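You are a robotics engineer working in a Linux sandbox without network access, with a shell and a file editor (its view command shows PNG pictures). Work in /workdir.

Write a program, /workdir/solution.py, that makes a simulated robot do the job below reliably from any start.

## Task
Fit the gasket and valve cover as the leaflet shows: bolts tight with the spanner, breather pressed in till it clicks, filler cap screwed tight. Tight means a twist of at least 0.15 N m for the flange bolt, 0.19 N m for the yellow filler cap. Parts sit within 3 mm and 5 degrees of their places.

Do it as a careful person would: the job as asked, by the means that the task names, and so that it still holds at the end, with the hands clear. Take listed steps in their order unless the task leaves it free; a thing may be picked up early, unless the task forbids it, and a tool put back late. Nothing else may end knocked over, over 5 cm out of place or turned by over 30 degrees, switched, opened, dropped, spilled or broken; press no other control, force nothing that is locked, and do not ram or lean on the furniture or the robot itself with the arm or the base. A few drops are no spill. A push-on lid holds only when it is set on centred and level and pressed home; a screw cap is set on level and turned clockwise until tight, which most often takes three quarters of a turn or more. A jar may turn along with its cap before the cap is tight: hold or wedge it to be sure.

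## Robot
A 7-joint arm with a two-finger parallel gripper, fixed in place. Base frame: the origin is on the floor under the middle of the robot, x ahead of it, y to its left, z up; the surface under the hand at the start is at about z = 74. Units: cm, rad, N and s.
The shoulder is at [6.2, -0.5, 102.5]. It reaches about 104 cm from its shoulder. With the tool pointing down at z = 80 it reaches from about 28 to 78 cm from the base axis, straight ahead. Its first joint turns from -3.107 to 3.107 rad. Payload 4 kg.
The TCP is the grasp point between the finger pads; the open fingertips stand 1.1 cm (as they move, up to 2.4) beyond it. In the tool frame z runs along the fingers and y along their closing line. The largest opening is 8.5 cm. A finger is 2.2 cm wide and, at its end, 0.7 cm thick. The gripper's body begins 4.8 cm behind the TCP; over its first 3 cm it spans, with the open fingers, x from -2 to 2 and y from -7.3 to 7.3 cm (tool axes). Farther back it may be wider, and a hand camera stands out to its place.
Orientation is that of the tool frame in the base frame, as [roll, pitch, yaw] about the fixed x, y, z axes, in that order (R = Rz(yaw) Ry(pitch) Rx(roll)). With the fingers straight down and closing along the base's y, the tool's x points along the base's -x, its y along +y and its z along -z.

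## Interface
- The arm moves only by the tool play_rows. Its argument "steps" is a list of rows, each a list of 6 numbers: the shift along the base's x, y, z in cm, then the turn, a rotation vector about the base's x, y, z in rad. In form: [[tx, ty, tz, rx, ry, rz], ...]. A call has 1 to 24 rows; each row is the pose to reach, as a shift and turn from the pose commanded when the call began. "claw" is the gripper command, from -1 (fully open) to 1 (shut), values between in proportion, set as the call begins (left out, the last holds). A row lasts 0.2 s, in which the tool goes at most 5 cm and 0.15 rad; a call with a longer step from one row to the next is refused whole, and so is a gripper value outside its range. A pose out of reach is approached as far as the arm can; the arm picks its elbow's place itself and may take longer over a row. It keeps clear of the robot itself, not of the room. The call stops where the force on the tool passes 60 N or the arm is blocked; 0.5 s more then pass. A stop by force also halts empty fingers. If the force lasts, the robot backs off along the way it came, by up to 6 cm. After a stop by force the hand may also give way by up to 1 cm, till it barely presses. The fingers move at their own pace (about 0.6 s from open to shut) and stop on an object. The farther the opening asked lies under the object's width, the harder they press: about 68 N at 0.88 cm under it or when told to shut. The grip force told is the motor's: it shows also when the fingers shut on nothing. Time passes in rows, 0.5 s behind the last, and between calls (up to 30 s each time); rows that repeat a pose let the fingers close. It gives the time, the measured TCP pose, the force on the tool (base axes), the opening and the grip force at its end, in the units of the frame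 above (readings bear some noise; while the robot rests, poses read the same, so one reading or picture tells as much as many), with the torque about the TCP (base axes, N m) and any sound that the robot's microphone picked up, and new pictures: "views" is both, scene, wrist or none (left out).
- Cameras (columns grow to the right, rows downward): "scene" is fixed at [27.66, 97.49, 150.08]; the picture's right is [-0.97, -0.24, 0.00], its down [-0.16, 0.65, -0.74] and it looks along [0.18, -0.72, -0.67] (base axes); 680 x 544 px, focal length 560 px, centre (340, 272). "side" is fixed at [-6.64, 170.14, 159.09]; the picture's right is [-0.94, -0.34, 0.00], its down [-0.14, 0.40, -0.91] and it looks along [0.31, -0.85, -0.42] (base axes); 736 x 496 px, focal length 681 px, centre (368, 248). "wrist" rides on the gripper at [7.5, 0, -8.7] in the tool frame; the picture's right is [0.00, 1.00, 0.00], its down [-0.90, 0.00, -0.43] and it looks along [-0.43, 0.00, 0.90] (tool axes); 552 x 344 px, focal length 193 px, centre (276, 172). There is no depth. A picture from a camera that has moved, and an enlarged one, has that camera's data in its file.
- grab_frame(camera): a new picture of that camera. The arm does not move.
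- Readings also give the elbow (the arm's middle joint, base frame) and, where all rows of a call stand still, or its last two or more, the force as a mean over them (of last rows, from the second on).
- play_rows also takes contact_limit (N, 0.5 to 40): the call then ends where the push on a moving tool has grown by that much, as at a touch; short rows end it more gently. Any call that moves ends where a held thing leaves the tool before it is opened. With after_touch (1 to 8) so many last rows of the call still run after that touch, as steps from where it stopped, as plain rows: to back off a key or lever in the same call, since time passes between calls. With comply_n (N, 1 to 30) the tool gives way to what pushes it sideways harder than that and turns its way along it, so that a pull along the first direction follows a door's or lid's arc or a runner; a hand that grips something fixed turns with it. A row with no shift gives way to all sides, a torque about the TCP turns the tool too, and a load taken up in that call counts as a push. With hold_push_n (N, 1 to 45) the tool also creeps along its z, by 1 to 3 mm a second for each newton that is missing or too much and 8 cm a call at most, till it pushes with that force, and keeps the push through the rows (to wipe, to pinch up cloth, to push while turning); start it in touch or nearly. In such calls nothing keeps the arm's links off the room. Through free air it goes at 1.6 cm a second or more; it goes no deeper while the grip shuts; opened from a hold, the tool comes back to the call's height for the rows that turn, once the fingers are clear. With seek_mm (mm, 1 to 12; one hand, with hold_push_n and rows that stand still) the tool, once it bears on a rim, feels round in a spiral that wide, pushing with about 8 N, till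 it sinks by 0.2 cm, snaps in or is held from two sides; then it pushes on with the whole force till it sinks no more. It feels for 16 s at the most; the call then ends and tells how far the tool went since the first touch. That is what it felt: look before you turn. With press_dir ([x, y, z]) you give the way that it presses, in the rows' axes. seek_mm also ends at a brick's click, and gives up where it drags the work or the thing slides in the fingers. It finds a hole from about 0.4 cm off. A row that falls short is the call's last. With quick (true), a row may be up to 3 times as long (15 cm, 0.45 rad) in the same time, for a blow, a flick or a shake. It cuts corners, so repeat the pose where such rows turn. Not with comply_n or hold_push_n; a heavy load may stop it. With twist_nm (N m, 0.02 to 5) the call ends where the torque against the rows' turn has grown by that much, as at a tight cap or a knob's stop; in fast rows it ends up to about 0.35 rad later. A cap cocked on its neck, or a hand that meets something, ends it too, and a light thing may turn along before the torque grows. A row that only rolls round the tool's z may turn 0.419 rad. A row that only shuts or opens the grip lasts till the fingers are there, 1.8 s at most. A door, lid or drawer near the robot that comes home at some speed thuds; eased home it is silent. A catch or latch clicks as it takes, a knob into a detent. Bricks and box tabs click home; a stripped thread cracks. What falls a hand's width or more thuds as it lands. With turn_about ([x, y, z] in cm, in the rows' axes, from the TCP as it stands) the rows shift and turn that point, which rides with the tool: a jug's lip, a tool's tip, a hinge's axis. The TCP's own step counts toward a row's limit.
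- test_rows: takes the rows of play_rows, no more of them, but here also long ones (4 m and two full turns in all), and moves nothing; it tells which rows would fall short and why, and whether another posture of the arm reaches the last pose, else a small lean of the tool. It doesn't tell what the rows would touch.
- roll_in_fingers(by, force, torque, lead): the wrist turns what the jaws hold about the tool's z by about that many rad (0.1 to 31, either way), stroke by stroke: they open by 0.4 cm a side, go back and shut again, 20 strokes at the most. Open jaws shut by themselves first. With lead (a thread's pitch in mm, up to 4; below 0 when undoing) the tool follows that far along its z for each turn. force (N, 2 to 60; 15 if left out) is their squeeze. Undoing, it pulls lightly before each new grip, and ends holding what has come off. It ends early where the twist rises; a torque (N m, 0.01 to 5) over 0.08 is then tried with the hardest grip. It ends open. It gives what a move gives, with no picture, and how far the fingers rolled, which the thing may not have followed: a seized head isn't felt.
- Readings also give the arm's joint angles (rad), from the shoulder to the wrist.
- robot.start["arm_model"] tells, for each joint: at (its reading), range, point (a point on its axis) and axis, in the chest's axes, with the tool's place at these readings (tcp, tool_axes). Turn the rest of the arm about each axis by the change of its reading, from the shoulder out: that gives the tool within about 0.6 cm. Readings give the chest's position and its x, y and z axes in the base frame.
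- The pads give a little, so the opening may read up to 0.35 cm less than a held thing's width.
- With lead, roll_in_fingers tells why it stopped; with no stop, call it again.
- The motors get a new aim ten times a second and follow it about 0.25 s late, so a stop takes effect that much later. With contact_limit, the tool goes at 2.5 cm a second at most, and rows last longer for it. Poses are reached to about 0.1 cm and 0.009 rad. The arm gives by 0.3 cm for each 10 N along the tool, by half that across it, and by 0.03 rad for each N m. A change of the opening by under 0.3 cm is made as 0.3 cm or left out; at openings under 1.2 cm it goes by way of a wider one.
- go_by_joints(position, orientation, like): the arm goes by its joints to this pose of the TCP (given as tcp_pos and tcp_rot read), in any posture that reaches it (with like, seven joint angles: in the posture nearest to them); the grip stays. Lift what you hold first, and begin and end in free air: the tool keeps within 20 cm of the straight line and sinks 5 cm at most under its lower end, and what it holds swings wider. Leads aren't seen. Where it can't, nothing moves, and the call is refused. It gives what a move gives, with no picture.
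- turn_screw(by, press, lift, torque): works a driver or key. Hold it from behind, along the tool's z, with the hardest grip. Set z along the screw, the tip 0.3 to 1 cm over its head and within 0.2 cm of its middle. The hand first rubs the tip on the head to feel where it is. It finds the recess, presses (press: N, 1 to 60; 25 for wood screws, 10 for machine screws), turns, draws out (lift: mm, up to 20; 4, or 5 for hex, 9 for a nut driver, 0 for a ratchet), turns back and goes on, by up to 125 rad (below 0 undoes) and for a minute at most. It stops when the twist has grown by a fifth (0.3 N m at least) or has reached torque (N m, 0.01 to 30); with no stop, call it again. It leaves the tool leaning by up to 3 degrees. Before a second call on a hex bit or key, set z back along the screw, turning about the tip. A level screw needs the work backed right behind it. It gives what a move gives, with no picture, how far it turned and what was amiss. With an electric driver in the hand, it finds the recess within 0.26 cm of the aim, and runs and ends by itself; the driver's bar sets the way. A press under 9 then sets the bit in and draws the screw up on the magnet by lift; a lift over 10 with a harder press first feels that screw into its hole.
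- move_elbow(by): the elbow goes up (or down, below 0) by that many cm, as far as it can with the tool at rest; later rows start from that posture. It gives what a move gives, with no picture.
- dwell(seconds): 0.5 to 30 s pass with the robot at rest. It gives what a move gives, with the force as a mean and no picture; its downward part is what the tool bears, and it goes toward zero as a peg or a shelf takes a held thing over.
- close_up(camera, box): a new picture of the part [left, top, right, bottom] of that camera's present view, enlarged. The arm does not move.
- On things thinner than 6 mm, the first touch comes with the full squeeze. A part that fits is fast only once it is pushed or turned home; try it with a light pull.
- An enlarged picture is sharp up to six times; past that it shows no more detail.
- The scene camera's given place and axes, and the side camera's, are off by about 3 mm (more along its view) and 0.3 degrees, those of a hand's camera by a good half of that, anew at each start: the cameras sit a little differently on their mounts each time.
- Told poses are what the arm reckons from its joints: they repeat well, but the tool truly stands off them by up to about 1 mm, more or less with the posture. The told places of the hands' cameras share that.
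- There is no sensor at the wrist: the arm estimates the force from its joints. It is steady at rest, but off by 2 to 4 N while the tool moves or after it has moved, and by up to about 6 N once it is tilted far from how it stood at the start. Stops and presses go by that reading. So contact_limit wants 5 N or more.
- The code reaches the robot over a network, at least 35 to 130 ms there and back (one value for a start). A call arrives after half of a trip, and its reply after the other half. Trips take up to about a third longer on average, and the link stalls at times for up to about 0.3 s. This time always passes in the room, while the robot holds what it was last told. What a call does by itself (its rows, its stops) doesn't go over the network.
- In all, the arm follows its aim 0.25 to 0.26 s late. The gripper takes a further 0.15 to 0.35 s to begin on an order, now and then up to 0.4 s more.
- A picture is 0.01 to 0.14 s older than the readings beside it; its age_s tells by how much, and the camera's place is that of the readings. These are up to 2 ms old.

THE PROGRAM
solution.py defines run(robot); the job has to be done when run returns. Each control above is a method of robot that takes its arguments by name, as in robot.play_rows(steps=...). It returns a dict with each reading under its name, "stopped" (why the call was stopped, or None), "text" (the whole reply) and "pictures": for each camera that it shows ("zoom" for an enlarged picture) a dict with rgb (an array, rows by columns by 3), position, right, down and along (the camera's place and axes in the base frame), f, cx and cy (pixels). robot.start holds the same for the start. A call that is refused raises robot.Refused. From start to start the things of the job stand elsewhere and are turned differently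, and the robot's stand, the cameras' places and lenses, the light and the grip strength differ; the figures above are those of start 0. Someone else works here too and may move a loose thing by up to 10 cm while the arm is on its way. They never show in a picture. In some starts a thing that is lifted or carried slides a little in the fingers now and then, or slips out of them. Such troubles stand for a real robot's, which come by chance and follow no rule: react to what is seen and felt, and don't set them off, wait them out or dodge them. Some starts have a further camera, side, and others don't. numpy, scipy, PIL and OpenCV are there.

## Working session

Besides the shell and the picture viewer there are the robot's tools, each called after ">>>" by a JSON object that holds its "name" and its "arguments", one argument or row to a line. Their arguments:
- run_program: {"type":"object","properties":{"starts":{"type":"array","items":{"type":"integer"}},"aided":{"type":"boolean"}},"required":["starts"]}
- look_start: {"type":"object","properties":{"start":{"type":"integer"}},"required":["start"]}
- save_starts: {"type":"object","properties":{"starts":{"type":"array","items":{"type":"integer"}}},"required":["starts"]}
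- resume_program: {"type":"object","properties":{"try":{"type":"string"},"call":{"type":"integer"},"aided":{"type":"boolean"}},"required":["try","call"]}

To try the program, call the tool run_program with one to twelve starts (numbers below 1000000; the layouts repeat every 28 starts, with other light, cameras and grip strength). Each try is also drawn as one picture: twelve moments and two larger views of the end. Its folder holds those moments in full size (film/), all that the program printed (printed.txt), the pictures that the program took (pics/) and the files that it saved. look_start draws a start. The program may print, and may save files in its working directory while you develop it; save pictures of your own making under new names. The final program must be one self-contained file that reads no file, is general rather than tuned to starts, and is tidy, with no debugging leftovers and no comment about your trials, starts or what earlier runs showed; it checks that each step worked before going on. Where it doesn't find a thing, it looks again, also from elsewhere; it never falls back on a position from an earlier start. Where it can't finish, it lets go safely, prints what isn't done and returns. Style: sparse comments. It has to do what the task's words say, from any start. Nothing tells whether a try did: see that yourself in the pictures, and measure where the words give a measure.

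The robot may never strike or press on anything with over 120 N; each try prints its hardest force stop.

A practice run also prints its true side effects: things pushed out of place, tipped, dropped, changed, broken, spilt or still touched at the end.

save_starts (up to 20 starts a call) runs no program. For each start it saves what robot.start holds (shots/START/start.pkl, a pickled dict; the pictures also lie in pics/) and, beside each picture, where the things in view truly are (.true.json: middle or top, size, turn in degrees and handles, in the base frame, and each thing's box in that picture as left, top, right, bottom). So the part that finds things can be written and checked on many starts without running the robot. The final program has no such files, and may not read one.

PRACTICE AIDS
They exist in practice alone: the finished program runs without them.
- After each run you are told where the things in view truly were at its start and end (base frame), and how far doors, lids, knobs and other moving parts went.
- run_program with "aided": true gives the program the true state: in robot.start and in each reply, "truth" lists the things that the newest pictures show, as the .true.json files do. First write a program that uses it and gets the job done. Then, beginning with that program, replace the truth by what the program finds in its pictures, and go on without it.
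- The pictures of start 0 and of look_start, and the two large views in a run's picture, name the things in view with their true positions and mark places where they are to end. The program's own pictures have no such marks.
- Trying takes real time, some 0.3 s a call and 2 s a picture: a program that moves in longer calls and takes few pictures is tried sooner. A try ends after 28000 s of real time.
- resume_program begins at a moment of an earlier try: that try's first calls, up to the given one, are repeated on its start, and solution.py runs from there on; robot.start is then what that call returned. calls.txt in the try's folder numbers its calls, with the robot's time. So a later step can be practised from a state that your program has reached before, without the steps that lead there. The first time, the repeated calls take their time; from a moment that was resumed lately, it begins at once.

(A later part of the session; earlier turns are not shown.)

```bash
cd /workdir && cat src/i_job.py
```

```text
# ---------------------------------------------------------------- the job

BOLT_TWIST, CAP_TWIST = 0.5, 0.6
BOLT_TIP = np.array([4.3, 0, 0])
THREAD, PITCH, CAP_PITCH = 0.55, 0.1, 0.4
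HEX_TOP, HEX_ACROSS = 0.83, 0.98
JAW_HEIGHT, JAW_THICK = 0.88, 0.48
STANDOFF, ENGAGED = 2.0, 0.25
NOTCH = np.radians(5)
HEAD_EDGES = [(5.5 * s * X + y * Y, s * X) for s, ys in ((-1, (-6, 0, 6)), (1, (-9, 0, 9))) for y in ys]
HEAD_EDGES += [(13 * s * Y, s * Y) for s in (-1, 1)]


def jaws_of(pose, up):
    """The frame of a spanner's jaws, whichever side of it is up: x out of their mouth, z towards up."""
    return pose * flat(ORIGIN, JAW_ANGLE) * (Pose() if pose.R[:, 2] @ up > 0 else OVER)


def jaws_at(centre, slope, yaw, off):
    """The jaws drawn off a bolt's centre, the shaft rising by slope."""
    return flat(centre - off * heading(yaw), yaw).turned(np.cross(Z, heading(yaw)) * slope, centre)


def stroke_start(first, corner):
    """The earliest yaw of a swing at which the jaws fit a head that has a corner at that bearing."""
    return first + 0.05 - (first + 0.05 - corner) % (np.pi / 3)


class Job:
    def __init__(self, robot):
        self.arm = Arm(robot)
        self.bench = Bench(self.arm)
        self.hand = Hand(self.arm, self.bench)
        self.spanner_way, self.corners, self.jaw_height, self.cap_turns = None, {}, JAW_HEIGHT, 0.0

    @property
    def mouths(self):
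        return self.bench.fitted[cover][0](np.column_stack([BOLT_HOLES, np.full(len(BOLT_HOLES), BOSS_HEIGHT)]))

    def fix(self, part, thing, seat):
        self.bench.loose[part].remove(thing)
        self.bench.fitted[part].append(seat)

    def unfix(self, part, why):
        self.bench.lost[part] = self.bench.fitted[part].pop().p
        return Trouble("the %s %s" % (part.name, why))

    def seat(self, part):
        return self.bench.head.shifted(GASKET_THICK * Z * (part is cover))

    def seated(self, part):
        """Looks whether the gasket or the cover lies on its seat, and takes note."""
        bench, seat = self.bench, self.seat(part)
        bench.loose[part], bench.fitted[part] = [seat], []
        bench.lost.pop(part, None)
        views = bench.ear_views(seat.shifted(BOSS_HEIGHT * Z * (part is cover)))
        guesses = [seat] + [seat * Pose(0.7 * heading(k * np.pi / 2) + 0.3 * Z) for k in range(4)]
        best = max((Fit(views, part.shape, guess, (0.5, 0.5, 0.3, 0.05, 0.05, 0.03), 0.5, finest=0.15) for guess in guesses),
                   key=lambda fit: fit.quality - 0.05 * part.apart(fit.pose, seat))
        free = best.pose
        level = Fit(views, part.shape, flat(free.p, free.yaw).at_height(seat.p[2]), FLAT_FREEDOM, 0.2, finest=0.15)
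        say('laid', part.name, seat.inv() * free, seat.inv() * level.pose, level.quality, coloured(views, part, seat), part.apart(level.pose, seat), part.apart(free, level.pose), dev_err(part, level.pose), tru(part.name))  # DEV
        there = level.quality * coloured(views, part, level.pose) > 0.48 and level.quality > best.quality - 0.15
        if there and part.apart(level.pose, seat) < 0.25 and part.apart(free, level.pose) < 0.9:
            self.fix(part, seat, level.pose)
        return bool(bench.fitted[part])

    def fell_home(self, part):
        return np.linalg.norm((self.bench.lost.get(part, ORIGIN) - self.bench.head.p)[:2]) < 3 and self.seated(part)

    def nudge_gasket(self, thing):
        """Eases the gasket up and in where it overhangs the head most; returns whether that could be reached."""
        arm, seat = self.arm, self.seat(gasket)
        point, normal = max(HEAD_EDGES, key=lambda site: (seat.inv()(thing(site[0])) - site[0]) @ site[1]
                            - 0.025 * abs(np.cross(*site)[2]))
        rim, out = thing(point + GASKET_THICK * Z), seat.R @ normal
        over = (rim - seat(point)) @ out
        starts = [down(rim + 1.1 * out + (fingertip(0) - 1.1) * Z, bearing(out) + turn).turned(out * aside, rim)
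                  for turn, aside in product((0, np.pi), (0, 0.25, -0.25))]
        way = None
        for lean in (0.5, 0.25, 0, -0.3):
            way = way or easiest([start.turned(np.cross(Z, out) * lean, rim).shifted(1.5 * out) for start in starts],
                                 Pose(), self.bench.obstacles(), (0,))
        say('nudge', over, point, bool(way))  # DEV
        if way:
            arm.grip(0)
            self.bench.go(way[1].shifted(HOVER * way_out(way[1])), way[2])
            arm.line(way[1], contact_limit=10)
            way_in = np.linspace(-1.5, over + 0.2, 23)
            arm.play([way[1].shifted(np.clip(3 * d, 0, 0.9) * Z - (d + 1.5) * out) for d in way_in], contact_limit=12)
            last()  # DEV
            arm.shift(out)
            arm.shift(HOVER * way_out(way[1]))
        return bool(way)

    def nudged_home(self):
        """Works a gasket that lies almost on its seat into place; returns whether it then is there."""
        bench, seat = self.bench, self.seat(gasket)
        for _ in range(5):
            if any(gasket.apart(pose, seat) > 4.5 for pose in bench.loose[gasket]):
                break
            thing = bench.locate(gasket, *bench.loose[gasket])
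            if gasket.apart(thing, seat) > 4.5 or not self.nudge_gasket(thing):
                break
            if self.seated(gasket):
                return True
        return False

    def lay_gasket(self):
        hand, seat = self.hand, self.seat(gasket)
        if self.fell_home(gasket) or self.nudged_home():
            return
        hand.take(gasket, towards([seat.shifted(2.5 * Z)], rise=2.5))
        hand.carry([seat.shifted(2.5 * Z)], rise=2.5)
        goal = seat * Pose(0.7 * Z, rot(np.cross(seat.inv()(self.arm.pose.p) * X, Z) * 0.013))
        hand.steer(goal.shifted(Z))
        hand.lower(goal, 6)
        hand.release(2.0)
        if not self.seated(gasket):
            raise Trouble("the gasket does not lie on its seat")

    def lay_cover(self):
        hand, seat = self.hand, self.seat(cover)
        if self.fell_home(cover):
            return
        hand.take(cover, towards([seat]))
        hand.carry([seat])
        hand.steer(seat.shifted(Z))
        left = hand.lower(seat, 10)
        say('lower', left)  # DEV
        hand.release(hand.width + 2.2)
        if not self.seated(cover):
            raise Trouble("the cover does not lie on its seat")

    def stand_over(self, point, yaws, widths, skip, rise):
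        """Brings the open fingers over point, as upright as the arm can; returns the pose with their tips on it."""
        arm, obstacles = self.arm, self.bench.obstacles(skip)
        back = np.cross(heading(bearing(point - SHOULDER)), Z)
        for lean in np.arange(0, 0.3, 0.02):
            poses = [down(point + Z * fingertip(widths[0]), yaw).turned(back * lean, point) for yaw in yaws]
            way = easiest(poses, Pose(), obstacles, widths, rise=rise)
            if way:
                say('over', lean, way[2])  # DEV
                arm.grip(widths[1])
                self.bench.go(way[1].shifted(rise * Z), way[2])
                return way[1]
        raise Trouble("the hand cannot get over a part")

    def feel_in(self):
        self.arm.play([self.arm.aim] * 3, hold_push_n=8, seek_mm=5, press_dir=[0, 0, -1])
        last()  # DEV
        self.hand.check()

    def withdraw(self, width):
        """Lets go of an upright part and backs off it."""
        self.arm.grip(width)
        return self.hand.release(width, Z - 3 * self.arm.pose.R[:, 2])

    def insert_bolt(self, k):
        arm, bench, hand, mouth = self.arm, self.bench, self.hand, self.mouths[k]
        goals, standing = upright_at(mouth + 1.3 * Z), Pose(mouth + THREAD * Z, UPRIGHT)
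        if np.linalg.norm((bench.lost.get(bolt, ORIGIN) - mouth)[:2]) < 3 and bench.look(mouth, 20):
            if Fit([arm.snap(mouth, margin=2.5)], BOLT_HEAD, standing, (0.4, 0.3, 0.3, 0.4, 0, 0), 0.4).quality > 0.5:
                del bench.lost[bolt]
                return bench.fitted[bolt].append(standing)
        hand.take(bolt, towards(goals))
        goal = hand.carry(goals)
        for aside in [ORIGIN] + [0.22 * heading(a) for a in np.arange(6) * np.pi / 3]:
            hand.steer(goal.shifted(3.3 * Z + aside), BOLT_TIP)
            hand.picture(); say('aim', dev_err(bolt, hand.thing), (hand.thing(BOLT_TIP) - mouth))  # DEV
            if hand.lower(goal, 6, beyond=0.6) < 0.5:
                say('drop', hand.thing.p - standing.p); last()  # DEV
                return self.fix(bolt, self.withdraw(hand.width + 1.4), standing)
            say('SEEK', hand.thing(BOLT_TIP) - mouth)  # DEV
            arm.shift((goal.p[2] + 3.5 - hand.thing.p[2]) * Z)
            hand.watch()
        raise Trouble("the bolt did not go into its hole")

    def run_down(self, k):
        """Turns a bolt in with a light grip, only as far as it runs freely."""
        arm, bolts, mouth = self.arm, self.bench.fitted[bolt], self.mouths[k]
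        bolts[k] = Pose(mouth, UPRIGHT).at_height(bolts[k].p[2])
        pose = self.stand_over(bolts[k].p + 0.3 * Z, [bearing(mouth - SHOULDER) + 0.52], (HEX_ACROSS, 2.2), bolts[k], 2.0)
        upright, stops = pose.R[2, 2] < -0.9999, 0
        if arm.settle(pose, contact_limit=10):
            raise Trouble("the fingers did not get round the bolt's head")
        if arm.grip(HEX_ACROSS - 0.4) < HEX_ACROSS - 0.2:
            raise self.unfix(bolt, "does not stand in its hole")
        arm.grip(2.2)
        for _ in range(16 if upright else 60):
            twist = dict(torque=0.06, by=10.4 if upright else 1.05) if stops < 2 else dict(by=1.05)
            stop = arm.call("roll_in_fingers", force=7, lead=10 * PITCH, **twist)
            rolled = arm.reply["fingers rolled"]
            say('rolled', rolled, bool(stop))  # DEV
            sunk = min(rolled / (2 * np.pi) * PITCH, bolts[k].p[2] - mouth[2])
            bolts[k], pose = bolts[k].shifted(-sunk * Z), pose.shifted(-sunk * Z)
            stops = stops + 1 if stop and rolled < 0.7 else int(bool(stop))
            if stops >= 2:
                arm.shift(2 * Z, contact_limit=25)
                if self.bolt_down(k):
                    bolts[k] = Pose(mouth, UPRIGHT)
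                    return
            arm.settle(down(pose.p, arm.pose.yaw) if upright else pose, turn=0.14, contact_limit=25)
        raise Trouble("the bolt does not run down")

    def bolt_down(self, k):
        """Whether a bolt's flange is on its boss, by the turns it has made or else by its looks."""
        guess, boss = self.bench.fitted[bolt][k], self.mouths[k][2]
        if guess.p[2] < boss + 0.1:
            return True
        fit = Fit([self.arm.snap(guess.p, margin=2)], BOLT_HEAD, guess, (0.5, 0.06, 0.06, 0.4, 0, 0), 0.5)
        say('down?', guess.p[2] - boss, fit.pose.p[2] - boss, fit.quality)  # DEV
        return fit.pose.p[2] - boss < 0.4 * (guess.p[2] - boss)

    def fit_bolt(self, k):
        if len(self.bench.fitted[bolt]) == k:
            self.insert_bolt(k)
            if k == 0:
                self.seated(cover)
        if not self.bench.fitted[cover]:
            self.lay_cover()
        self.run_down(k)

    def swing_of(self, k, held, obstacles):
        """The best stretch through which the spanner can turn a bolt, as (cost, slope, first yaw, last yaw); or None."""
        centre, tool = self.mouths[k] + JAW_HEIGHT * Z, jaws_of(held, -Z).inv()
        shaft = carried((tool * held).shifted(-0.23 * Z), balls(np.arange(-15.5, -1.9, 0.5), [-0.4, 0.4], [0], 0.38))
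        swings = []
        for slope in (0.06, 0.13, 0.22):
            ways = []
            for yaw in np.arange(0, 2 * np.pi - 0.01, NOTCH):
                way = True
                for jaws in (jaws_at(centre, slope, yaw, off) for off in (0, STANDOFF)):
                    way = (way and obstacles.gaps(carried(jaws, shaft)).min() > 0
                           and ease(jaws * tool, obstacles, (1.0,), 2.0, 0.25))
                ways.append(way)
            for i, notches in product(range(len(ways)), (14, 13, 11, 9, 7, 5)):
                swing, first, end = (ways * 2)[i:i + notches + 1], (i + notches) * NOTCH, i * NOTCH
                if (all(swing) and np.abs(np.diff([way[1] for way in swing], axis=0)).max() < 1.2
                        and stroke_start(first, self.corners.get(k, first)) > end + 1.5 * NOTCH):
                    cost = max(way[0] for way in swing) + 5 * slope + 14 - notches + 8 * (notches < 13)
                    swings.append((cost, slope, first, end))
            if swings and min(swings)[0] < 6:
                break
        return min(swings, default=None)

    def take_spanner(self, k):
        def onward(hold, obstacles):
            swings = [self.swing_of(n, hold.held, obstacles) for n in range(k, bolt.count)]
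            return swings[0] and np.mean([swing[0] if swing else 25 for swing in swings])

        if self.spanner_way is None:
            self.spanner_way = sum((pose.R[:, 0] for pose in self.bench.loose[spanner]), ORIGIN)
        self.hand.take(spanner, onward)

    def return_spanner(self):
        bench, hand = self.bench, self.hand
        places = list(hand.free_places(spanner, None, None))
        if hand.part:
            hand.put_down([place for place in places if place.R[:, 0] @ self.spanner_way >= 0])
        for _ in range(3):
            thing = hand.locate(spanner, *bench.loose[spanner])
            if min(spanner.apart(thing, place) for place in places) < 2:
                return
            if not hand.move_aside(spanner, thing):
                hand.free(spanner, thing)
        raise Trouble("the spanner is not back on its rest")

    def wielding(self, jaws):
        """The tool pose that puts the spanner's jaws there."""
        return jaws * jaws_of(self.hand.held, -Z).inv()

    def twist(self, centre):
        return self.arm.torque[2] + np.cross(self.arm.pose.p - centre, self.arm.force)[2] / 100

    def bring_spanner(self, k):
        """Brings the spanner's jaws before a bolt; returns their slope and the yaws between which they can swing."""
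        hand = self.hand
        for _ in range(5):
            planned = hand.planned
            swing = hand.part and self.swing_of(k, planned, self.bench.obstacles())
            if not swing or spanner.apart(planned, hand.gripped) > 2.5:
                if hand.part:
                    hand.let_go()
                self.take_spanner(k)
                continue
            _, slope, first, end = swing
            say('swing', np.array(swing))  # DEV
            jaws = jaws_at(self.mouths[k] + self.jaw_height * Z, slope, (first + end) / 2, STANDOFF)
            goal = hand.hover([self.wielding(jaws) * hand.held], 0.0, 2.0)
            hand.watch()
            if hand.planned is planned and not hand.steer(goal):
                return slope, first, end
        raise Trouble("the spanner cannot be brought to a bolt")

    def sight_bolt(self, k):
        """Sees the jaws and the bolt's head in one picture; returns the head's middle and the bearing of a corner."""
        hand, mouth = self.hand, self.mouths[k]
        for _ in range(2):
            hand.check()
            view = self.arm.snap([hand.thing.p, mouth + JAW_HEIGHT * Z], margin=1.4)
            head = Fit([view], BOLT_HEAD, Pose(mouth, UPRIGHT), (0, 0.3, 0.3, 0.3, 0, 0), 0.35)
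            if hand.sight([view]) and head.quality > 0.4:
                return head.pose.p + self.jaw_height * Z, hexagon(view, head.pose.p + HEX_TOP * Z, HEX_ACROSS)
            hand.watch()
        raise Trouble("the spanner's jaws are not seen before the bolt")

    def feel_height(self, k, jaws, yaw):
        """Rests the jaws' tips on the bolt's boss, since pictures tell their height only roughly."""
        arm, hand, boss = self.arm, self.hand, self.mouths[k][2]
        tips, over = np.array([0.8, 0, -JAW_THICK]), jaws(yaw, 1.45)
        resting = self.wielding(over.shifted((boss - over(tips)[2]) * Z)) * hand.held
        arm.shift(0.7 * Z)
        hand.steer(resting.shifted(0.9 * Z))
        hand.lower(resting, 6, beyond=0.5)
        touched = arm.pose
        arm.shift(0.5 * Z)
        arm.line(self.wielding(jaws(yaw, STANDOFF).shifted(0.2 * Z)))
        self.sight_bolt(k)
        self.jaw_height = JAW_HEIGHT - 0.05 + np.clip(jaws_of(touched * hand.held, Z)(tips)[2] - boss, -0.3, 0.5)
        say('felt', self.jaw_height)  # DEV

    def engage(self, jaws, yaw):
        """Slides the jaws onto the head, swaying them from side to side where they butt on it."""
        arm, home = self.arm, self.wielding(jaws(yaw, ENGAGED))
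        self.hand.steer(self.wielding(jaws(yaw, 1.6)) * self.hand.held)
        for sway in (0, 0.2, -0.3, 0.4):
            if sway:
                pressed, aside = arm.pose.shifted(0.25 * heading(yaw)), sway * np.cross(Z, heading(yaw))
                arm.play([pressed.shifted(aside * np.sin(a)) for a in np.linspace(0, 2 * np.pi, 22)], contact_limit=20)
            arm.line(home, step=0.2, contact_limit=10)
            say('engage', sway, jaws(yaw, 0).R.T @ (arm.pose.p - home.p), arm.force)  # DEV
            self.hand.check()
            if np.linalg.norm(arm.pose.p - home.p) < 0.3:
                return True
        return False

    def stroke(self, jaws, yaw, end):
        """Turns the bolt until it is tight or the swing ends, and draws off; returns the yaw, and whether it is tight."""
        twists = [0.0] * 3
        for yaw in np.linspace(yaw, end, int((yaw - end) / NOTCH) + 2)[1:]:
            self.arm.play([self.wielding(jaws(yaw, ENGAGED))] * 3, twist_nm=0.8)
            twists.append(self.twist(jaws(yaw, 0).p))
            tight = max(np.mean(twists[-3:]), twists[-1] / (1.2 if yaw == end else 2)) >= BOLT_TWIST
            if tight:
                break
        say('stroke', np.degrees([yaw, end]), np.round(twists[3:], 2))  # DEV
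        return self.disengage(jaws, yaw + 0.02 + 0.08 * np.clip(twists[-1], 0, 1)), tight

    def disengage(self, jaws, yaw):
        """Draws the jaws off the head, easing them to either side where they bind; returns their yaw."""
        for eased in yaw + np.array([0, 0.04, -0.03, 0.08, 0.02, -0.06]):
            self.arm.play([self.wielding(jaws(eased, ENGAGED))] * 3)
            if not self.arm.line(self.wielding(jaws(eased, STANDOFF)), step=0.4, contact_limit=12):
                return eased
            last(); say('BINDS', eased - yaw)  # DEV
            self.hand.check()
        raise Trouble("the spanner binds on the bolt")

    def tighten(self, k):
        """Takes strokes until two in a row, each with the spanner set on anew, meet the full twist."""
        arm, hand = self.arm, self.hand
        planned, firm = False, 0
        for n in range(16):
            if planned is not hand.planned:
                slope, first, end = self.bring_spanner(k)
                planned, yaw = hand.planned, (first + end) / 2
            centre, self.corners[k] = self.sight_bolt(k)
            start = stroke_start(first, self.corners[k])
            if start < end + 1.5 * NOTCH:
                planned = False
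                arm.shift(2 * Z)
                continue
            back = np.r_[np.linspace(yaw, start, 14), start]
            if arm.play([self.wielding(jaws_at(centre, slope, a, STANDOFF)) for a in back]):
                hand.check()
                raise Trouble("the spanner was stopped beside the bolt")
            centre, corner = self.sight_bolt(k)
            yaw = start + np.clip(wrap(corner - start, np.pi / 3) / 2, -0.05, 0.05)
            say('hex', centre - self.mouths[k], np.degrees([start, yaw]))  # DEV
            jaws = partial(jaws_at, centre, slope)
            engaged = self.engage(jaws, yaw)
            if engaged:
                yaw, tight = self.stroke(jaws, yaw, end)
                firm = firm + 1 if tight else 0
            else:
                arm.line(self.wielding(jaws(yaw, STANDOFF)), step=0.4)
            if firm == 2:
                arm.shift(2 * Z)
                return
            if not engaged or not firm and n % 4 == 3 or DEV.get('feel'):  # DEV
                self.feel_height(k, jaws, yaw)  # DEV
                continue  # DEV
            if not engaged or not firm and n % 4 == 3:
                self.feel_height(k, jaws, yaw)
        raise Trouble("the bolt did not come tight")

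    def press(self):
        """Pushes down in small steps until the breather clicks or the push is as hard as it may be."""
        arm, start = self.arm, self.arm.force[2]
        for _ in range(20):
            if "snap" in arm.heard or arm.force[2] - start > 46 or arm.play([arm.aim.shifted(-0.15 * Z)] * 3):
                break
        say('pressed', arm.heard, arm.force[2] - start, tru('breather'))  # DEV
        arm.shift(Z * 0.012 * max(arm.force[2] - start, 0), step=0.2)

    def insert_breather(self):
        arm, hand = self.arm, self.hand
        goals = upright_at(self.bench.fitted[cover][0](GROMMET))
        hand.take(breather, towards(goals))
        goal = hand.carry(goals, rise=3.0)
        hand.steer(goal.shifted(1.6 * Z), 1.2 * X)
        say('aim', dev_err(breather, hand.thing))  # DEV
        arm.heard = ""
        if hand.lower(goal, 6) > 1.1:
            self.feel_in()
        say('left', hand.thing.p - goal.p)  # DEV
        if hand.thing.p[2] - goal.p[2] > 1.15 or np.linalg.norm((hand.thing.p - goal.p)[:2]) > 0.7:
            raise Trouble("the breather did not go into its grommet")
        self.press()
        say("at", hand.thing.p - goal.p)  # DEV
        self.fix(breather, self.withdraw(hand.width + 1.4), goal)

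    def fit_breather(self):
        """Presses the breather in from the grip, and from above where it has not clicked by then."""
        arm, fitted = self.arm, self.bench.fitted[breather]
        if not fitted:
            self.insert_breather()
        if "snap" in arm.heard and not DEV.get('top'):  # DEV
            return  # DEV
        arm.heard = ""  # DEV
        if "snap" not in arm.heard:
            tip = fitted[0](-3.4 * X)
            pose = self.stand_over(tip, bearing(tip - SHOULDER) + np.array([0, 1.5, -1.5]), (0, 0), fitted[0], 2.0)
            arm.line(pose.shifted(-0.4 * Z), step=0.15, contact_limit=8)
            if arm.pose.p[2] > pose.p[2] - 0.3:
                self.press()
            height = arm.pose.p[2] - pose.p[2]
            say('top press', height)  # DEV
            arm.shift(2 * Z)
            if "snap" not in arm.heard and not -0.25 < height < 0.12:
                raise self.unfix(breather, "did not click in")

    def set_cap(self):
        hand = self.hand
        goals = [flat(self.bench.fitted[cover][0](FILLER - 0.2 * Z), yaw) for yaw in np.arange(12) * np.pi / 6]
        hand.take(cap, towards(goals, rise=2.0))
        goal = hand.carry(goals, rise=2.0)
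        hand.steer(goal.shifted(0.7 * Z))
        left = hand.lower(goal, 6)
        say('aim', dev_err(cap, hand.thing), left)  # DEV
        self.fix(cap, hand.release(hand.width + 1.4, 2.8 * Z), goal)
        self.cap_turns = 0.0

    def wind_cap(self, sense):
        """Turns the cap by its rib through one stroke, clockwise for a sense of 1; returns whether it came tight."""
        arm, fitted, twist = self.arm, self.bench.fitted[cap], 0.0
        arm.roll_to(1.07 * sense + wrap(arm.roll - 1.07 * sense, np.pi))
        if abs(arm.grip(0) - 1.2) > 0.3:
            raise self.unfix(cap, "is not on its neck")
        start = arm.roll
        if arm.roll_to(-sense * np.pi / 2, **(dict(hold_push_n=6, twist_nm=0.5) if sense > 0 else {})):
            last()  # DEV
            for _ in range(8):
                arm.play([arm.aim.turned(-0.02 * Z)] * 3)
                twist = arm.torque[2]
                if twist >= CAP_TWIST:
                    break
            arm.play([arm.pose] * 2)
        last(); say('wound', start - arm.roll, float(twist), tru('cap'))  # DEV
        self.cap_turns += (start - arm.roll) / (2 * np.pi)
        height = self.bench.fitted[cover][0](FILLER)[2] - 0.25 - CAP_PITCH * np.clip(self.cap_turns, 0, 1.5)
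        fitted[0] = flat(arm.pose.p, arm.pose.yaw).at_height(height)
        arm.grip(5.6)
        arm.line(down(fitted[0].p + (2.35 + fingertip(1.2)) * Z, arm.aim.yaw))
        return twist >= CAP_TWIST

    def fit_cap(self):
        arm, fitted = self.arm, self.bench.fitted[cap]
        if not fitted:
            self.set_cap()
        first = bearing(fitted[0].p - SHOULDER) + 1.07
        yaw = first + wrap(fitted[0].yaw - first, np.pi)
        if arm.settle(self.stand_over(fitted[0].p + 2.35 * Z, [yaw], (1.2, 5.6), fitted[0], 1.8), contact_limit=10):
            raise self.unfix(cap, "does not sit level")
        if not any(self.wind_cap(1) for _ in range(7)):
            raise self.unfix(cap, "does not come tight")
        if self.cap_turns < 0.5:
            for _ in range(3):
                self.wind_cap(-1)
            raise self.unfix(cap, "went on askew")
        arm.shift(2.2 * Z)

    def stand_clear(self):
        self.bench.look(self.bench.top([-10, 0, 0]), 42, self.bench.head.yaw)

    def steps(self):
        bolts = range(bolt.count)
        return ([("find the cylinder head", self.bench.find_head), ("find the parts", self.bench.survey),
                 ("lay the gasket", self.lay_gasket), ("lay the cover", self.lay_cover)]
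                + [("put in bolt %d" % (k + 1), partial(self.fit_bolt, k)) for k in bolts]
                + [("tighten bolt %d" % (k + 1), partial(self.tighten, k)) for k in bolts]
                + [("put the spanner back", self.return_spanner), ("press the breather in", self.fit_breather),
                   ("screw the filler cap on", self.fit_cap)])

    def attempt(self, name, step, tries=8):
        """Does a step, getting clear and beginning it anew after each mishap; returns whether it was done."""
        while tries > 0:
            for action in (step, self.hand.let_go):
                try:
                    action()
                except (Trouble, self.arm.robot.Refused) as trouble:
                    print("%s: %s" % (name, trouble))
                    dev_trouble(name, trouble)  # DEV
                    tries -= 4 if isinstance(trouble, Missing) else 1
                else:
                    if action is step:
                        return True
        return False


def run(robot):
    robot = DevRobot(robot)  # DEV
    job = Job(robot)
    steps = job.steps()
    steps = dev_steps(job, steps)  # DEV
    undone, halted = [], False
    for name, step in steps:
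        if halted or not job.attempt(name, step):
            undone.append(name)
            halted = halted or "spanner" not in name or job.hand.part is not None
    if job.bench.leaflet and job.hand.part is None:
        job.attempt("stand clear", job.stand_clear)
    print("Not done: " + ", ".join(undone) if undone else "Done.")
    dev_end(undone)  # DEV
```

```bash
cd /workdir && cat src/a_base.py src/b_arm.py; cat src/z_dev.py | head -120
```

```text
from contextlib import suppress
from functools import lru_cache, partial
from itertools import islice, product

import numpy as np
import cv2
from scipy.optimize import least_squares, minimize
from scipy.ndimage import gaussian_filter, maximum_filter
from scipy.spatial import ConvexHull
from scipy.spatial.transform import Rotation

X, Y, Z = np.eye(3)
ORIGIN = np.zeros(3)


# ---------------------------------------------------------------- geometry

def unit(v):
    v = np.asarray(v, float)
    return v / np.linalg.norm(v, axis=-1, keepdims=True)


def wrap(a, period=2 * np.pi):
    return (a + period / 2) % period - period / 2


def rot(v):
    return cv2.Rodrigues(np.asarray(v, float))[0]


def rotvec(R):
    return Rotation.from_matrix(R).as_rotvec()


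def heading(a):
    return np.array([np.cos(a), np.sin(a), 0.0])


def bearing(v):
    return float(np.arctan2(v[1], v[0]))


class Pose:
    def __init__(self, p=(0, 0, 0), R=None):
        self.p = np.array(p, float)
        self.R = np.eye(3) if R is None else np.array(R, float)

    def __mul__(self, other):
        return Pose(self(other.p), self.R @ other.R)

    def __call__(self, points):
        return np.asarray(points, float) @ self.R.T + self.p

    def inv(self):
        return Pose(-self.R.T @ self.p, self.R.T)

    def shifted(self, d):
        return Pose(self.p + d, self.R)

    def at_height(self, z):
        return Pose([self.p[0], self.p[1], z], self.R)

    def turned(self, v, about=None):
        about = self.p if about is None else np.asarray(about, float)
        R = rot(v)
        return Pose(about + R @ (self.p - about), R @ self.R)

    @property
    def yaw(self):
        return bearing(self.R[:, 0])


def flat(p, yaw):
    return Pose(p, rot(Z * yaw))


def down(p, yaw):
    """Fingers straight down, the hand camera standing out towards yaw."""
    x = heading(yaw)
    return Pose(p, np.column_stack([x, np.cross(-Z, x), -Z]))


class View:
    def __init__(self, picture, correction=None):
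        axes = np.column_stack([picture[k] for k in ("right", "down", "along")])
        u, _, vt = np.linalg.svd(axes)
        self.told = Pose(picture["position"], u @ vt)
        self.pose = self.told if correction is None else self.told * correction
        self.f = float(picture["f"])
        self.c = np.array([picture["cx"], picture["cy"]], float) - 0.5
        self.rgb = np.ascontiguousarray(picture["rgb"], dtype=np.uint8)
        self.size = np.array(self.rgb.shape[1::-1])

    def project(self, points):
        q = (np.asarray(points, float) - self.pose.p) @ self.pose.R
        return self.c + self.f * q[..., :2] / np.maximum(q[..., 2:], 0.1)

    def ray(self, uv):
        q = (np.asarray(uv, float) - self.c) / self.f
        return unit(np.concatenate([q, np.ones_like(q[..., :1])], -1) @ self.pose.R.T)

    def on_level(self, uv, z):
        d = self.ray(uv)
        return self.pose.p + d * (z - self.pose.p[2]) / d[..., 2:]

    def inside(self, uv, margin=0):
        return np.all((uv >= margin) & (uv <= self.size - 1 - margin), axis=-1)

    def plan(self, frame, half, step):
        """The picture redrawn on the xy plane of frame: columns along x, rows along y."""
        xs, ys = (np.arange(-round(h / step), round(h / step) + 1) * step for h in half)
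        gx, gy = np.meshgrid(xs, ys)
        uv = self.project(frame(np.stack([gx, gy, 0 * gx], -1))).astype(np.float32)
        return cv2.remap(self.rgb, uv[..., 0], uv[..., 1], cv2.INTER_LINEAR), self.inside(uv)


# ---------------------------------------------------------------- the arm's shape

SHOULDER = np.array([6.0, 0.0, 102.47])
UPPER_ARM = np.array([0.0, -1.18, 42.07])
FOREARM = np.array([0.0, 1.30, 31.44])
HAND_LENGTH = 30.94
JOINT_LOW = np.array([-3.05, -2.19, -3.05, 0.08, -3.05, -2.04, -3.05])
JOINT_HIGH = np.array([3.05, 2.19, 3.05, 2.53, 3.05, 2.04, 3.05])
LEVERS = np.array([70, 70, 40, 50, 35, 35, 12])
FULLY_OPEN = 8.5
GIVE = 0.03  # cm for each newton along the tool


class Trouble(Exception):
    """A step went wrong and may be tried again."""


class Missing(Trouble):
    """A thing was looked for all over, in vain."""


class Askew(Trouble):
    """The spanner stands on edge or leans on something."""


def fingertip(width):
    """How far the fingertips stand beyond the TCP at this opening."""
    return np.sqrt(5.71 ** 2 - (width / 2 - 0.62) ** 2) - 3.32


def forward(q):
    R = rot(Z * q[0]) @ rot(Y * q[1])
    elbow = SHOULDER + R @ UPPER_ARM
    R = R @ rot(-Z * q[2]) @ rot(Y * q[3])
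    wrist = elbow + R @ FOREARM
    R = R @ rot(-Z * q[4]) @ rot(Y * q[5]) @ rot(Z * (np.pi - q[6]))
    return elbow, wrist, Pose(wrist + R[:, 2] * HAND_LENGTH, R)


def inverse(pose, swivel):
    """The postures that reach pose with the third joint at swivel."""
    w = pose.p - pose.R[:, 2] * HAND_LENGTH - SHOULDER
    twist = rot(-Z * swivel)
    u = UPPER_ARM @ twist
    k = (w @ w - u @ u - FOREARM @ FOREARM) / 2 - u[1] * FOREARM[1]
    k /= FOREARM[2] * np.hypot(u[0], u[2])
    if abs(k) > 1:
        return []
    bend = np.arctan2(u[0], u[2]) + np.arccos(k)
    lower = twist @ rot(Y * bend)
    v = UPPER_ARM + lower @ FOREARM
    out = w[0] ** 2 + w[1] ** 2 - v[1] ** 2
    if out <= 0:
        return []
    q1 = bearing(w) - np.arctan2(v[1], np.sqrt(out))
    q2 = np.arctan2(np.sqrt(out), w[2]) - np.arctan2(v[0], v[2])
    W = (rot(Z * q1) @ rot(Y * q2) @ lower).T @ pose.R
    q5, q6 = -np.arctan2(W[1, 2], W[0, 2]), np.arccos(np.clip(W[2, 2], -1, 1))
    q7 = np.pi - np.arctan2(W[2, 1], -W[2, 0])
    return [wrap(np.array([q1, q2, swivel, bend, q5 + flip, sign * q6, q7 + flip]))
            for flip, sign in ((0, 1), (np.pi, -1))]


def stretch(point):
    return np.linalg.norm((point - SHOULDER)[:2])


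def slack(q):
    return min((q - JOINT_LOW).min(), (JOINT_HIGH - q).min())


def awkwardness(q):
    room = np.minimum(q - JOINT_LOW, JOINT_HIGH - q)
    return (0.6 * abs(q[2]) + 12 * np.sum(np.maximum(0.45 - room, 0) ** 2)
            + 30 * max(0.3 - abs(q[5]), 0) ** 2 + 0.15 * abs(q[4]))


def posture(pose, margin=0.12):
    """The easiest posture for pose that keeps the hand off the arm's foot and the elbow off the mast; or None."""
    best = None
    for swivel in (0, 0.35, -0.35, 0.7, -0.7, 1.1, -1.1):
        if stretch(pose.p) < 14 or best is not None and awkwardness(best) < 0.6 * abs(swivel):
            break
        for q in inverse(pose, swivel):
            if slack(q) > margin and q[1] > -0.08 and (best is None or awkwardness(q) < awkwardness(best)):
                best = q
    return best


def follow(q, poses, margin=0.06):
    """The posture after passing through poses from q, or None where a joint runs out."""
    for pose in poses:
        options = inverse(pose, q[2])
        if not options:
            return None
        nearest = min(options, key=lambda o: np.abs(o - q).max())
        if np.abs(nearest - q).max() > 1.0 or slack(nearest) < margin:
            return None
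        q = nearest
    return q


def straightened(q0, q1, depth=3):
    """Postures on from q0 to q1, between which joint moves keep the tool near the straight line."""
    q, aim = (q0 + q1) / 2, (forward(q0)[2].p + forward(q1)[2].p) / 2
    if not depth or (np.linalg.norm(forward(q)[2].p - aim) < 3.5 and np.abs(q1 - q0)[:6].max() < 1.5):
        return [q1]
    for _ in range(5):
        p = forward(q)[2].p
        J = np.column_stack([(forward(q + 1e-4 * e)[2].p - p) / 1e-4 for e in np.eye(7)])
        q = np.clip(q + J.T @ np.linalg.solve(J @ J.T + 30 * np.eye(3), aim - p), JOINT_LOW + 0.2, JOINT_HIGH - 0.2)
    return straightened(q0, q, depth - 1) + straightened(q, q1, depth - 1)


def between(a, b, n):
    d, v = b.p - a.p, rotvec(b.R @ a.R.T)
    return [a.turned(v * k / n).shifted(d * k / n) for k in range(1, n + 1)]


def stepped(a, b, step, turn):
    n = max(np.linalg.norm(b.p - a.p) / step, np.linalg.norm(rotvec(b.R @ a.R.T)) / turn, 1)
    return between(a, b, int(np.ceil(n)))


def balls(xs, ys, zs, radius):
    points = np.stack(np.meshgrid(xs, ys, zs), -1).reshape(-1, 3)
    return np.column_stack([points, np.full(len(points), radius)])


def carried(pose, spheres):
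    return np.column_stack([pose(spheres[:, :3]), spheres[:, 3]])


HAND_BODY = np.vstack([
    balls([0], [-2, 0, 2], [-6.8], 2.1), balls([0], [0], [-9.5, -12], 4.0),
    balls([0], [0], [-16, -20, -24, -28], 4.9), balls([8.1], [0], [-10], 2.1),
    balls([5.5], [0], [-11.3], 1.2), balls([-5], [0], [-9.4, -11], 2.2),
    balls([5.5], [-3, 0, 3], [-16.5, -19], 2.6)])


@lru_cache(maxsize=64)
def hand_spheres(width):
    """Spheres (x, y, z, radius) that fill the hand, in the tool frame."""
    h, tip, sides = width / 2, fingertip(width), np.array([-1, 1])
    knuckle, hinge = np.array([h + 2.5, tip - 5.0]), np.array([5.5 + 0.25 * h, -6.4])
    parts = [HAND_BODY,
             balls(np.linspace(-0.77, 0.77, 5), sides * (h + 0.33), tip - np.arange(0.33, 3.8, 0.45), 0.33),
             balls([-0.4, 0.4], sides * (h + 0.95), tip - np.arange(1.05, 4, 0.5), 0.37),
             balls([-1.2, 0, 1.2], sides * (h + 0.8), [tip - 4.5, tip - 5.7], 0.8)]
    for t in np.linspace(0, 1, 5):
        y, z = knuckle + t * (hinge - knuckle)
        parts.append(balls(sides * (0.6 + 0.4 * t), sides * y, [z], 0.85 + 0.25 * t))
    parts.append(balls([-0.8, 0.8], sides * (4.5 + 0.35 * h), [-8.2], 1.4))
    return np.vstack(parts)


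class Boxes:
    """Obstacles, each given as a frame and two opposite corners in it."""

    def __init__(self, items):
        self.centre = np.array([f((np.array(lo) + hi) / 2) for f, lo, hi in items])
        self.half = np.array([(np.array(hi) - lo) / 2 for _, lo, hi in items])
        self.R = np.array([f.R for f, _, _ in items])

    def gaps(self, spheres, first=0):
        d = np.abs((spheres[None, :, :3] - self.centre[:, None]) @ self.R) - self.half[:, None]
        d = np.linalg.norm(np.maximum(d, 0), axis=2) + np.minimum(d.max(2), 0)
        return d[first:].min(0) - spheres[:, 3]

    def hit(self, origin, rays):
        """How far each ray goes till it meets a box, and which box that is."""
        depth, which = np.full(rays.shape[:-1], np.inf), np.full(rays.shape[:-1], -1)
        for k, (centre, half, R) in enumerate(zip(self.centre, self.half, self.R)):
            slope = 1 / (rays @ R + 1e-9)
            middle, reach = (centre - origin) @ R * slope, half * np.abs(slope)
            enter, leave = (middle - reach).max(-1), (middle + reach).min(-1)
            nearer = (enter > 0) & (enter <= leave) & (enter < depth)
            depth[nearer], which[nearer] = enter[nearer], k
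        return depth, which

    def to_arm(self, q, spheres):
        elbow, wrist, tool = forward(q)
        links = np.column_stack([np.linspace(elbow, wrist, 7), np.full(7, 6.0)])
        return self.gaps(np.vstack([carried(tool, spheres), links])).min()


# ---------------------------------------------------------------- moving and looking

class Arm:
    def __init__(self, robot):
        self.robot, self.heard, self.dropped = robot, "", False
        self.note(robot.start)
        self.aim = self.pose
        self.cameras = {name: View(p) for name, p in robot.start["pictures"].items()}
        self.told_mount = self.pose.inv() * self.cameras["wrist"].told
        self.correction = {name: Pose() for name in self.cameras}
        self.gain = {name: np.ones(3) for name in self.cameras}

    @property
    def mount(self):
        return self.told_mount * self.correction["wrist"]

    def note(self, reply):
        self.reply = reply
        self.pose = Pose(reply["tcp_pos"], Rotation.from_euler("xyz", reply["tcp_rot"]).as_matrix())
        self.q = np.array(reply["joint angles"])
        self.opening = reply["opening"]
        self.heard += reply["text"].partition("heard:")[2].partition("\n")[0]
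        self.dropped |= "left the tool" in reply["text"]
        self.force, self.torque = np.array(reply["ft_force"]), np.array(reply["torque"])
        return reply

    def call(self, name, **arguments):
        reply = self.note(getattr(self.robot, name)(**arguments))
        self.aim = self.pose
        return reply["stopped"]

    def play(self, poses, **options):
        """Runs through poses, one to a row where they are near enough; returns why it stopped, or None."""
        poses = [p for a, b in zip([self.aim] + poses, poses) for p in stepped(a, b, 4.5, 0.14)]
        for first in range(0, len(poses), 24):
            part = poses[first:first + 24]
            steps = [np.r_[p.p - self.aim.p, rotvec(p.R @ self.aim.R.T)].tolist() for p in part]
            reply = self.note(self.robot.play_rows(steps=steps, **options))
            self.aim = part[-1]
            short = "out of reach" in reply["text"]
            if reply["stopped"] or short or "seek_mm" in options:
                self.aim = self.pose
            elif "hold_push_n" in options:
                self.aim = self.aim.at_height(self.pose.p[2] - GIVE * options["hold_push_n"])
            if reply["stopped"] or short:
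                return reply["stopped"] or "out of reach"
        return None

    def line(self, goal, step=2.5, turn=0.12, **options):
        return self.play(stepped(self.aim, goal, step, turn) + [goal], **options)

    def shift(self, d, **options):
        return self.line(self.aim.shifted(d), **options)

    def lift(self, goal, **options):
        """Rises to goal in as many pulls as it takes: at full stretch the shoulder barely lifts a load."""
        for _ in range(5):
            stop = self.line(goal, **options)
            if not stop or "blocked" not in stop:
                return stop
        return stop if goal.p[2] - self.pose.p[2] > 2 else None

    @property
    def roll(self):
        """The upright hand's yaw, counted from where its camera points away from the shoulder."""
        return wrap(self.pose.yaw - bearing(self.pose.p - SHOULDER))

    def roll_to(self, roll, **options):
        angles = np.linspace(0, roll - self.roll, int(abs(roll - self.roll) / 0.138) + 2)
        return self.play([self.aim.turned(Z * a) for a in np.r_[angles[1:], angles[-1]]], **options)

    def settle(self, goal, tip=(0, 0, 2), **options):
        """Goes to goal and trims the aim until the point tip of the tool is there."""
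        stop = self.line(goal, **options)
        for _ in range(2):
            miss = goal(tip) - self.pose(tip)
            if stop or np.abs(miss).max() < 0.06:
                break
            stop = self.play([self.aim.shifted(np.clip(miss, -0.2, 0.2))] * 2)
        return stop

    def grip(self, width):
        self.play([self.aim] * 3, claw=float(np.clip(1 - 2 * width / FULLY_OPEN, -1, 1)))
        return self.opening

    def swing(self, goal, q):
        angles = Rotation.from_matrix(goal.R).as_euler("xyz")
        try:
            stop = self.call("go_by_joints", position=goal.p.tolist(), orientation=angles.tolist(), like=q.tolist())
            self.aim = self.pose if stop else goal
        except self.robot.Refused as refusal:
            say("refused", refusal, self.q, q)  # DEV
            way = np.linspace(self.q, q, int(np.abs(q - self.q).sum() / 0.04) + 2)
            stop = self.play([forward(at)[2] for at in way[1:]] + [goal], contact_limit=25)
        if stop:
            raise Trouble("the arm was stopped on its way: %s" % stop)

    def route(self, goal, q, obstacles, spheres):
        """A clear way that rises at either end as far as needed, as (first pose, postures, last pose); or None."""
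        def raised(pose, at, height):
            inwards = -heading(bearing(pose.p - SHOULDER))
            for pull in (0, 0.25, -0.25, 0.6):
                up = pose.shifted(height * (Z + pull * inwards))
                there = follow(at, between(pose, up, 3), 0.02) if height else at
                if there is not None:
                    return height, up, there, obstacles.to_arm(there, spheres)
            return None

        starts, ends = ([r for r in (raised(p, at, h) for h in (0, 5, 10, 16, 24, 32)) if r]
                        for p, at in ((self.aim, self.q), (goal, q)))
        routes = sorted(((a, b) for a in starts for b in ends), key=lambda r: r[0][0] + r[1][0] + 99 * (r[0][3] < -0.3))
        for (_, start, q0, gap0), (_, end, q1, gap1) in routes:
            stops = straightened(q0, q1)
            way = [at for a, b in zip([q0] + stops, stops)
                   for at in np.linspace(a, b, int((np.abs(b - a) * LEVERS).max() / 2) + 2)]
            gone = 0.3 * np.arange(len(way))
            wanted = np.minimum(3.0, np.minimum(gap0 + gone, gap1 + gone[::-1]) - 0.3)
            if all(obstacles.to_arm(at, spheres) >= gap for at, gap in zip(way, wanted)):
                return start, stops if np.abs(q1 - q0).max() > 0.25 else [], end
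        return None

    def go(self, goal, obstacles, q, load=np.zeros((0, 4))):
        """Travels to goal, to arrive in the posture q."""
        spheres = np.vstack([hand_spheres(round(self.opening, 1)), load])
        for _ in range(3):
            route = self.route(goal, q, obstacles, spheres)
            if route or self.shift(4 * Z, contact_limit=25):
                break
        if not route:
            raise Trouble("there is no clear way for the arm")
        start, stops, end = route
        if start.p[2] > self.aim.p[2] + 1 and self.lift(start):
            raise Trouble("the arm could not rise")
        for at in stops:
            self.swing(end if at is stops[-1] else forward(at)[2], at)
        if not stops and self.line(end) or end.p[2] > goal.p[2] + 1 and self.line(goal):
            raise Trouble("the arm was stopped on its way")
        if np.linalg.norm(self.pose.p - goal.p) > 0.5 or np.linalg.norm(rotvec(self.pose.R @ goal.R.T)) > 0.05:
            raise Trouble("the arm did not reach its pose")

    def snap(self, points, camera="wrist", margin=0.0):
        """An enlarged picture that shows the points with margin (cm) around them."""
        view = self.cameras[camera]
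        view.pose = self.pose * self.mount if camera == "wrist" else view.told * self.correction[camera]
        points = np.atleast_2d(points)
        uv = np.clip(view.project(points) + 0.5, 0, view.size)
        pad = margin * view.f / max(((points - view.pose.p) @ view.pose.R[:, 2]).min(), 3)
        low, high = uv.min(0) - pad, uv.max(0) + pad
        half = view.size * np.clip(((high - low) / view.size).max(), 1 / 6, 1) / 2
        middle = np.clip((low + high) / 2, half, view.size - half)
        box = [int(round(v)) for v in np.r_[middle - half, middle + half]]
        reply = self.robot.close_up(camera=camera, box=box)
        view = View(reply["pictures"]["zoom"], self.correction[camera])
        view.rgb = np.clip(view.rgb * self.gain[camera], 0, 255).astype(np.uint8)
        view.tool, view.opening = self.pose, self.opening
        dev_picture(reply, view, camera)  # DEV
        return view

    def eye(self, target, distance, yaw, tilt):
        """The tool pose from which the hand camera sees target clear of the fingers, tilted from straight above."""
        ahead = 0.14
        sight = np.array([-np.sin(ahead), 0, np.cos(ahead)])
        pose = down(ORIGIN, yaw).turned(np.cross(heading(yaw), Z) * ahead).turned(tilt)
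        return pose.shifted(target - pose(self.mount.p + distance * sight))


# DEV-ONLY SECTION
import pickle, inspect, time
DEV = dict(n=0, truth=None, log=None)
STD = ('clock','tcp_pos','tcp_rot','ft_force','torque','opening','finger_force','joint angles','elbow','chest position','chest axes',"joints allow a turn about the tool's z of")
def dev_log(*a):
    if DEV['log'] is None: DEV['log'] = open('log.txt', 'w')
    builtins.print(*a, file=DEV['log'], flush=True)
def dev_picture(reply, view, camera):
    DEV['n'] += 1
    who = [f.function for f in inspect.stack(0)[2:6]]
    view.number = DEV['n']
    pic = dict(reply['pictures']['zoom']); pic['rgb'] = cv2.imencode('.png', view.rgb)[1]
    pickle.dump(dict(pic=pic, p=view.tool.p, R=view.tool.R, cp=view.pose.p, cR=view.pose.R, truth=reply.get('truth'), opening=view.opening, who=who, camera=camera), open('v%03d.pkl' % DEV['n'], 'wb'))
    dev_log('PIC', DEV['n'], camera, who)
class DevRobot:
    def __init__(self, robot):
        self.r = robot; self.Refused = robot.Refused; self.n = 0
        s = dict(robot.start)
        if 'arm_model' not in s or s.get('clock', 1) > 0:
            s = dict(robot.dwell(seconds=0.5)); s['pictures'] = {}
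            for k in ('wrist', 'scene', 'side'):
                s['pictures'][k] = robot.grab_frame(camera=k)['pictures'][k]
            self.n = 4
        self.start = s; DEV['rng'] = np.random.default_rng(int(abs(sum(s['pictures']['scene']['position'])) * 1000) + SEED)
    def __getattr__(self, name):
        def f(**kw):
            job = DEV.get('job'); part = job and job.hand.part
            if name == 'go_by_joints' and part and INJECT.get(part.name, 0) > DEV['rng'].random():
                INJECT[part.name] *= INJECT.get('decay', 0)
                t = min(DEV['rng'].uniform(0.1, 1.15), 1); q = job.arm.q + t * (np.array(kw['like']) - job.arm.q); P = forward(q)[2]
                try: self.r.go_by_joints(position=P.p.tolist(), orientation=Rotation.from_matrix(P.R).as_euler('xyz').tolist(), like=q.tolist()); self.n += 1
                except self.Refused: pass
                self.r.play_rows(steps=[[0] * 6] * 4, claw=float(max(1 - 2 * (job.arm.opening + DEV['rng'].uniform(0.8, 2.5)) / 8.5, -1)))
                r = dict(self.r.play_rows(steps=[[0] * 6] * 4, claw=1.0)); self.n += 1
                r['stopped'] = 'INJECTED: the held thing left the tool'; r['text'] += '\n' + r['stopped']
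                dev_log('# INJECT', part.name, round(t, 2))
            else: r = getattr(self.r, name)(**kw)
            self.n += 1
            if r.get('truth'): DEV['truth'] = r['truth']
            if 'tcp_pos' in r:
                k = {a: round(b, 2) if isinstance(b, float) else b for a, b in kw.items() if a not in ('steps', 'like', 'position', 'orientation')}
                extra = [l for l in r['text'].split('\n') if l.split(':')[0] not in STD and l != r['stopped'] and not l.startswith('stops so')]
                who = [x.function for x in inspect.stack(0)[1:7] if x.function not in ('play', 'line', 'call', 'shift', 'run', '<module>')][:2]
                DEV['line'] = ' '.join(map(str, (self.n, r['clock'], name[:4], k, r['tcp_pos'], r['tcp_rot'], 'F', r['ft_force'], 'T', r['torque'], 'o', r['opening'], r['finger_force'], (r['stopped'] or '').split('; the commanded')[0], extra or '')))
                dev_log(DEV['line'], '/'.join(who), 'q', r['joint angles'])
            return r
        return f
def say(*a):
    a = [np.round(x, 2).tolist() if isinstance(x, (np.ndarray, float)) else '<%s %s>' % (np.round(x.p, 2).tolist(), np.round(np.degrees(rotvec(x.R)), 1).tolist()) if isinstance(x, Pose) else x for x in a]
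    dev_log('#', *a)
def last(tag=''): dev_log('#', DEV['line'])
def tru(name): return [t for t in DEV['truth'] or [] if name in t['name']]

def dev_fit(fit, views):
    import os
    DEV['f'] = DEV.get('f', 0) + 1
    rec = [(getattr(e.view, 'number', 0), e.view.project(fit.pose(e.points)).astype(np.float32), e.found.astype(np.float32), e.weight.astype(np.float32)) for e in fit.edges]
    pickle.dump((rec, fit.quality, fit.pose.p, fit.pose.R), open('fits.pkl', 'ab'))
def tru(name): return [(t['centre'], t['yaw'], t['tilt']) for t in DEV['truth'] or [] if name in t['name']]

def dev_err(part, pose, frame=None):
    c = pose(part.shape.middle * ([1, 0, 0] if part is spanner else 1)); T = tru(part.name)
    if not T: return part.name[:3] + '?'
    t = min(T, key=lambda t: np.linalg.norm(t[0] - c)); d = np.array(t[0]) - c
    if frame: d = d @ frame.R
    return '%s(%d,%d,%d;%d)' % (part.name[:3], *np.round(d * 10), t[2])
def dev_enc(x):
    if isinstance(x, Pose): return ('POSE', x.p.tolist(), x.R.tolist())
    if isinstance(x, Part): return ('PART', (PARTS + (stick,)).index(x))
    if isinstance(x, Hold): return [('HOLD', i, HOLDS[p].index(x)) for i, p in enumerate(PARTS) if x in HOLDS[p]][0]
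    if isinstance(x, np.ndarray): return ('ARR', x.tolist())
    if isinstance(x, dict): return {dev_enc(k): dev_enc(v) for k, v in x.items() if not isinstance(v, (Arm, Bench, View, Hand))}
    if isinstance(x, Likeness): return ('LIKE', dev_enc(vars(x)))
    if isinstance(x, list): return [dev_enc(v) for v in x]
    if isinstance(x, np.generic): return x.item()
    return x if isinstance(x, (int, float, str, set, tuple)) else None
def dev_dec(x):
    if isinstance(x, tuple) and x and x[0] == 'LIKE': o = Likeness.__new__(Likeness); vars(o).update(dev_dec(x[1])); return o
    if isinstance(x, tuple) and x and x[0] == 'POSE': return Pose(x[1], x[2])
    if isinstance(x, tuple) and x and x[0] == 'PART': return (PARTS + (stick,))[x[1]]
    if isinstance(x, tuple) and x and x[0] == 'HOLD': return HOLDS[PARTS[x[1]]][x[2]]
    if isinstance(x, tuple) and x and x[0] == 'ARR': return np.array(x[1])
    if isinstance(x, dict): return {dev_dec(k): dev_dec(v) for k, v in x.items()}
    if isinstance(x, list): return [dev_dec(v) for v in x]
    return x
def dev_mark(job, name):
    dev_log('MARK', name, job.arm.robot.n, DEV.get('name'), 'cpu %.0f' % time.process_time())
    open('state_%s.txt' % name, 'w').write(repr(dev_enc(dict(step=DEV.get('step'), n=job.arm.robot.n, arm=dict(correction=job.arm.correction, gain=job.arm.gain, aim=job.arm.aim), bench=vars(job.bench), hand=vars(job.hand), job=vars(job)))))
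STATE = None
INJECT = {}
SEED = 0
STOP = 99
def dev_steps(job, steps):
    DEV['job'], DEV['troubles'], first = job, [], 0
    if STATE:
        s = dev_dec(STATE); first = s['step']
        for o, k in ((job.arm, 'arm'), (job.bench, 'bench'), (job.hand, 'hand'), (job, 'job')): vars(o).update({a: b for a, b in s[k].items() if b is not None})
        job.arm.robot.n += s['n']
    def wrapped(i, name, step):
        def f():
            again = DEV.get('step') == i
            DEV['step'], DEV['name'], DEV['again'] = i, name, DEV['again'] + 'r' if again else ''
            dev_mark(job, str(i) + DEV['again']); step()
        return name, f
    return [wrapped(i, *s) for i, s in enumerate(steps)][first:STOP]
def dev_trouble(name, trouble):
    dev_log('# TROUBLE', name, trouble); DEV['troubles'].append('%d %s' % (DEV['step'], str(trouble)[:60]))
import builtins
def print(*a): dev_log('PRINT', *a)
def dev_end(steps):
    builtins.print('FAILED at ' + steps[0] if steps else 'DONE', '; '.join(DEV['troubles']))
    dev_log('# END', 'FAILED at ' + steps[0] if steps else 'DONE')
```

```bash
cd /workdir && ls runs | tail -14; for s in 96 97 98 99 100 101 102 103 104 105 106 107; do d=$(ls -d runs/*43*_$s* | head -1); echo $s $(grep TROUBLE $d/log.txt | cut -c11-90 | tr '\n' '|'); done
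```

```text
042_start91
042_start95
043_start100
043_start101
043_start102
043_start103
043_start104
043_start105
043_start106
043_start107
043_start96
043_start97
043_start98
043_start99
96
97
98
99
100
101
102
103
104
105
106
107ls: cannot access 'runs/*43*_96*': No such file or directory
grep: /log.txt: No such file or directory
ls: cannot access 'runs/*43*_97*': No such file or directory
grep: /log.txt: No such file or directory
ls: cannot access 'runs/*43*_98*': No such file or directory
grep: /log.txt: No such file or directory
ls: cannot access 'runs/*43*_99*': No such file or directory
grep: /log.txt: No such file or directory
ls: cannot access 'runs/*43*_100*': No such file or directory
grep: /log.txt: No such file or directory
ls: cannot access 'runs/*43*_101*': No such file or directory
grep: /log.txt: No such file or directory
ls: cannot access 'runs/*43*_102*': No such file or directory
grep: /log.txt: No such file or directory
ls: cannot access 'runs/*43*_103*': No such file or directory
grep: /log.txt: No such file or directory
ls: cannot access 'runs/*43*_104*': No such file or directory
grep: /log.txt: No such file or directory
ls: cannot access 'runs/*43*_105*': No such file or directory
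grep: /log.txt: No such file or directory
ls: cannot access 'runs/*43*_106*': No such file or directory
grep: /log.txt: No such file or directory
ls: cannot access 'runs/*43*_107*': No such file or directory
grep: /log.txt: No such file or directory
```

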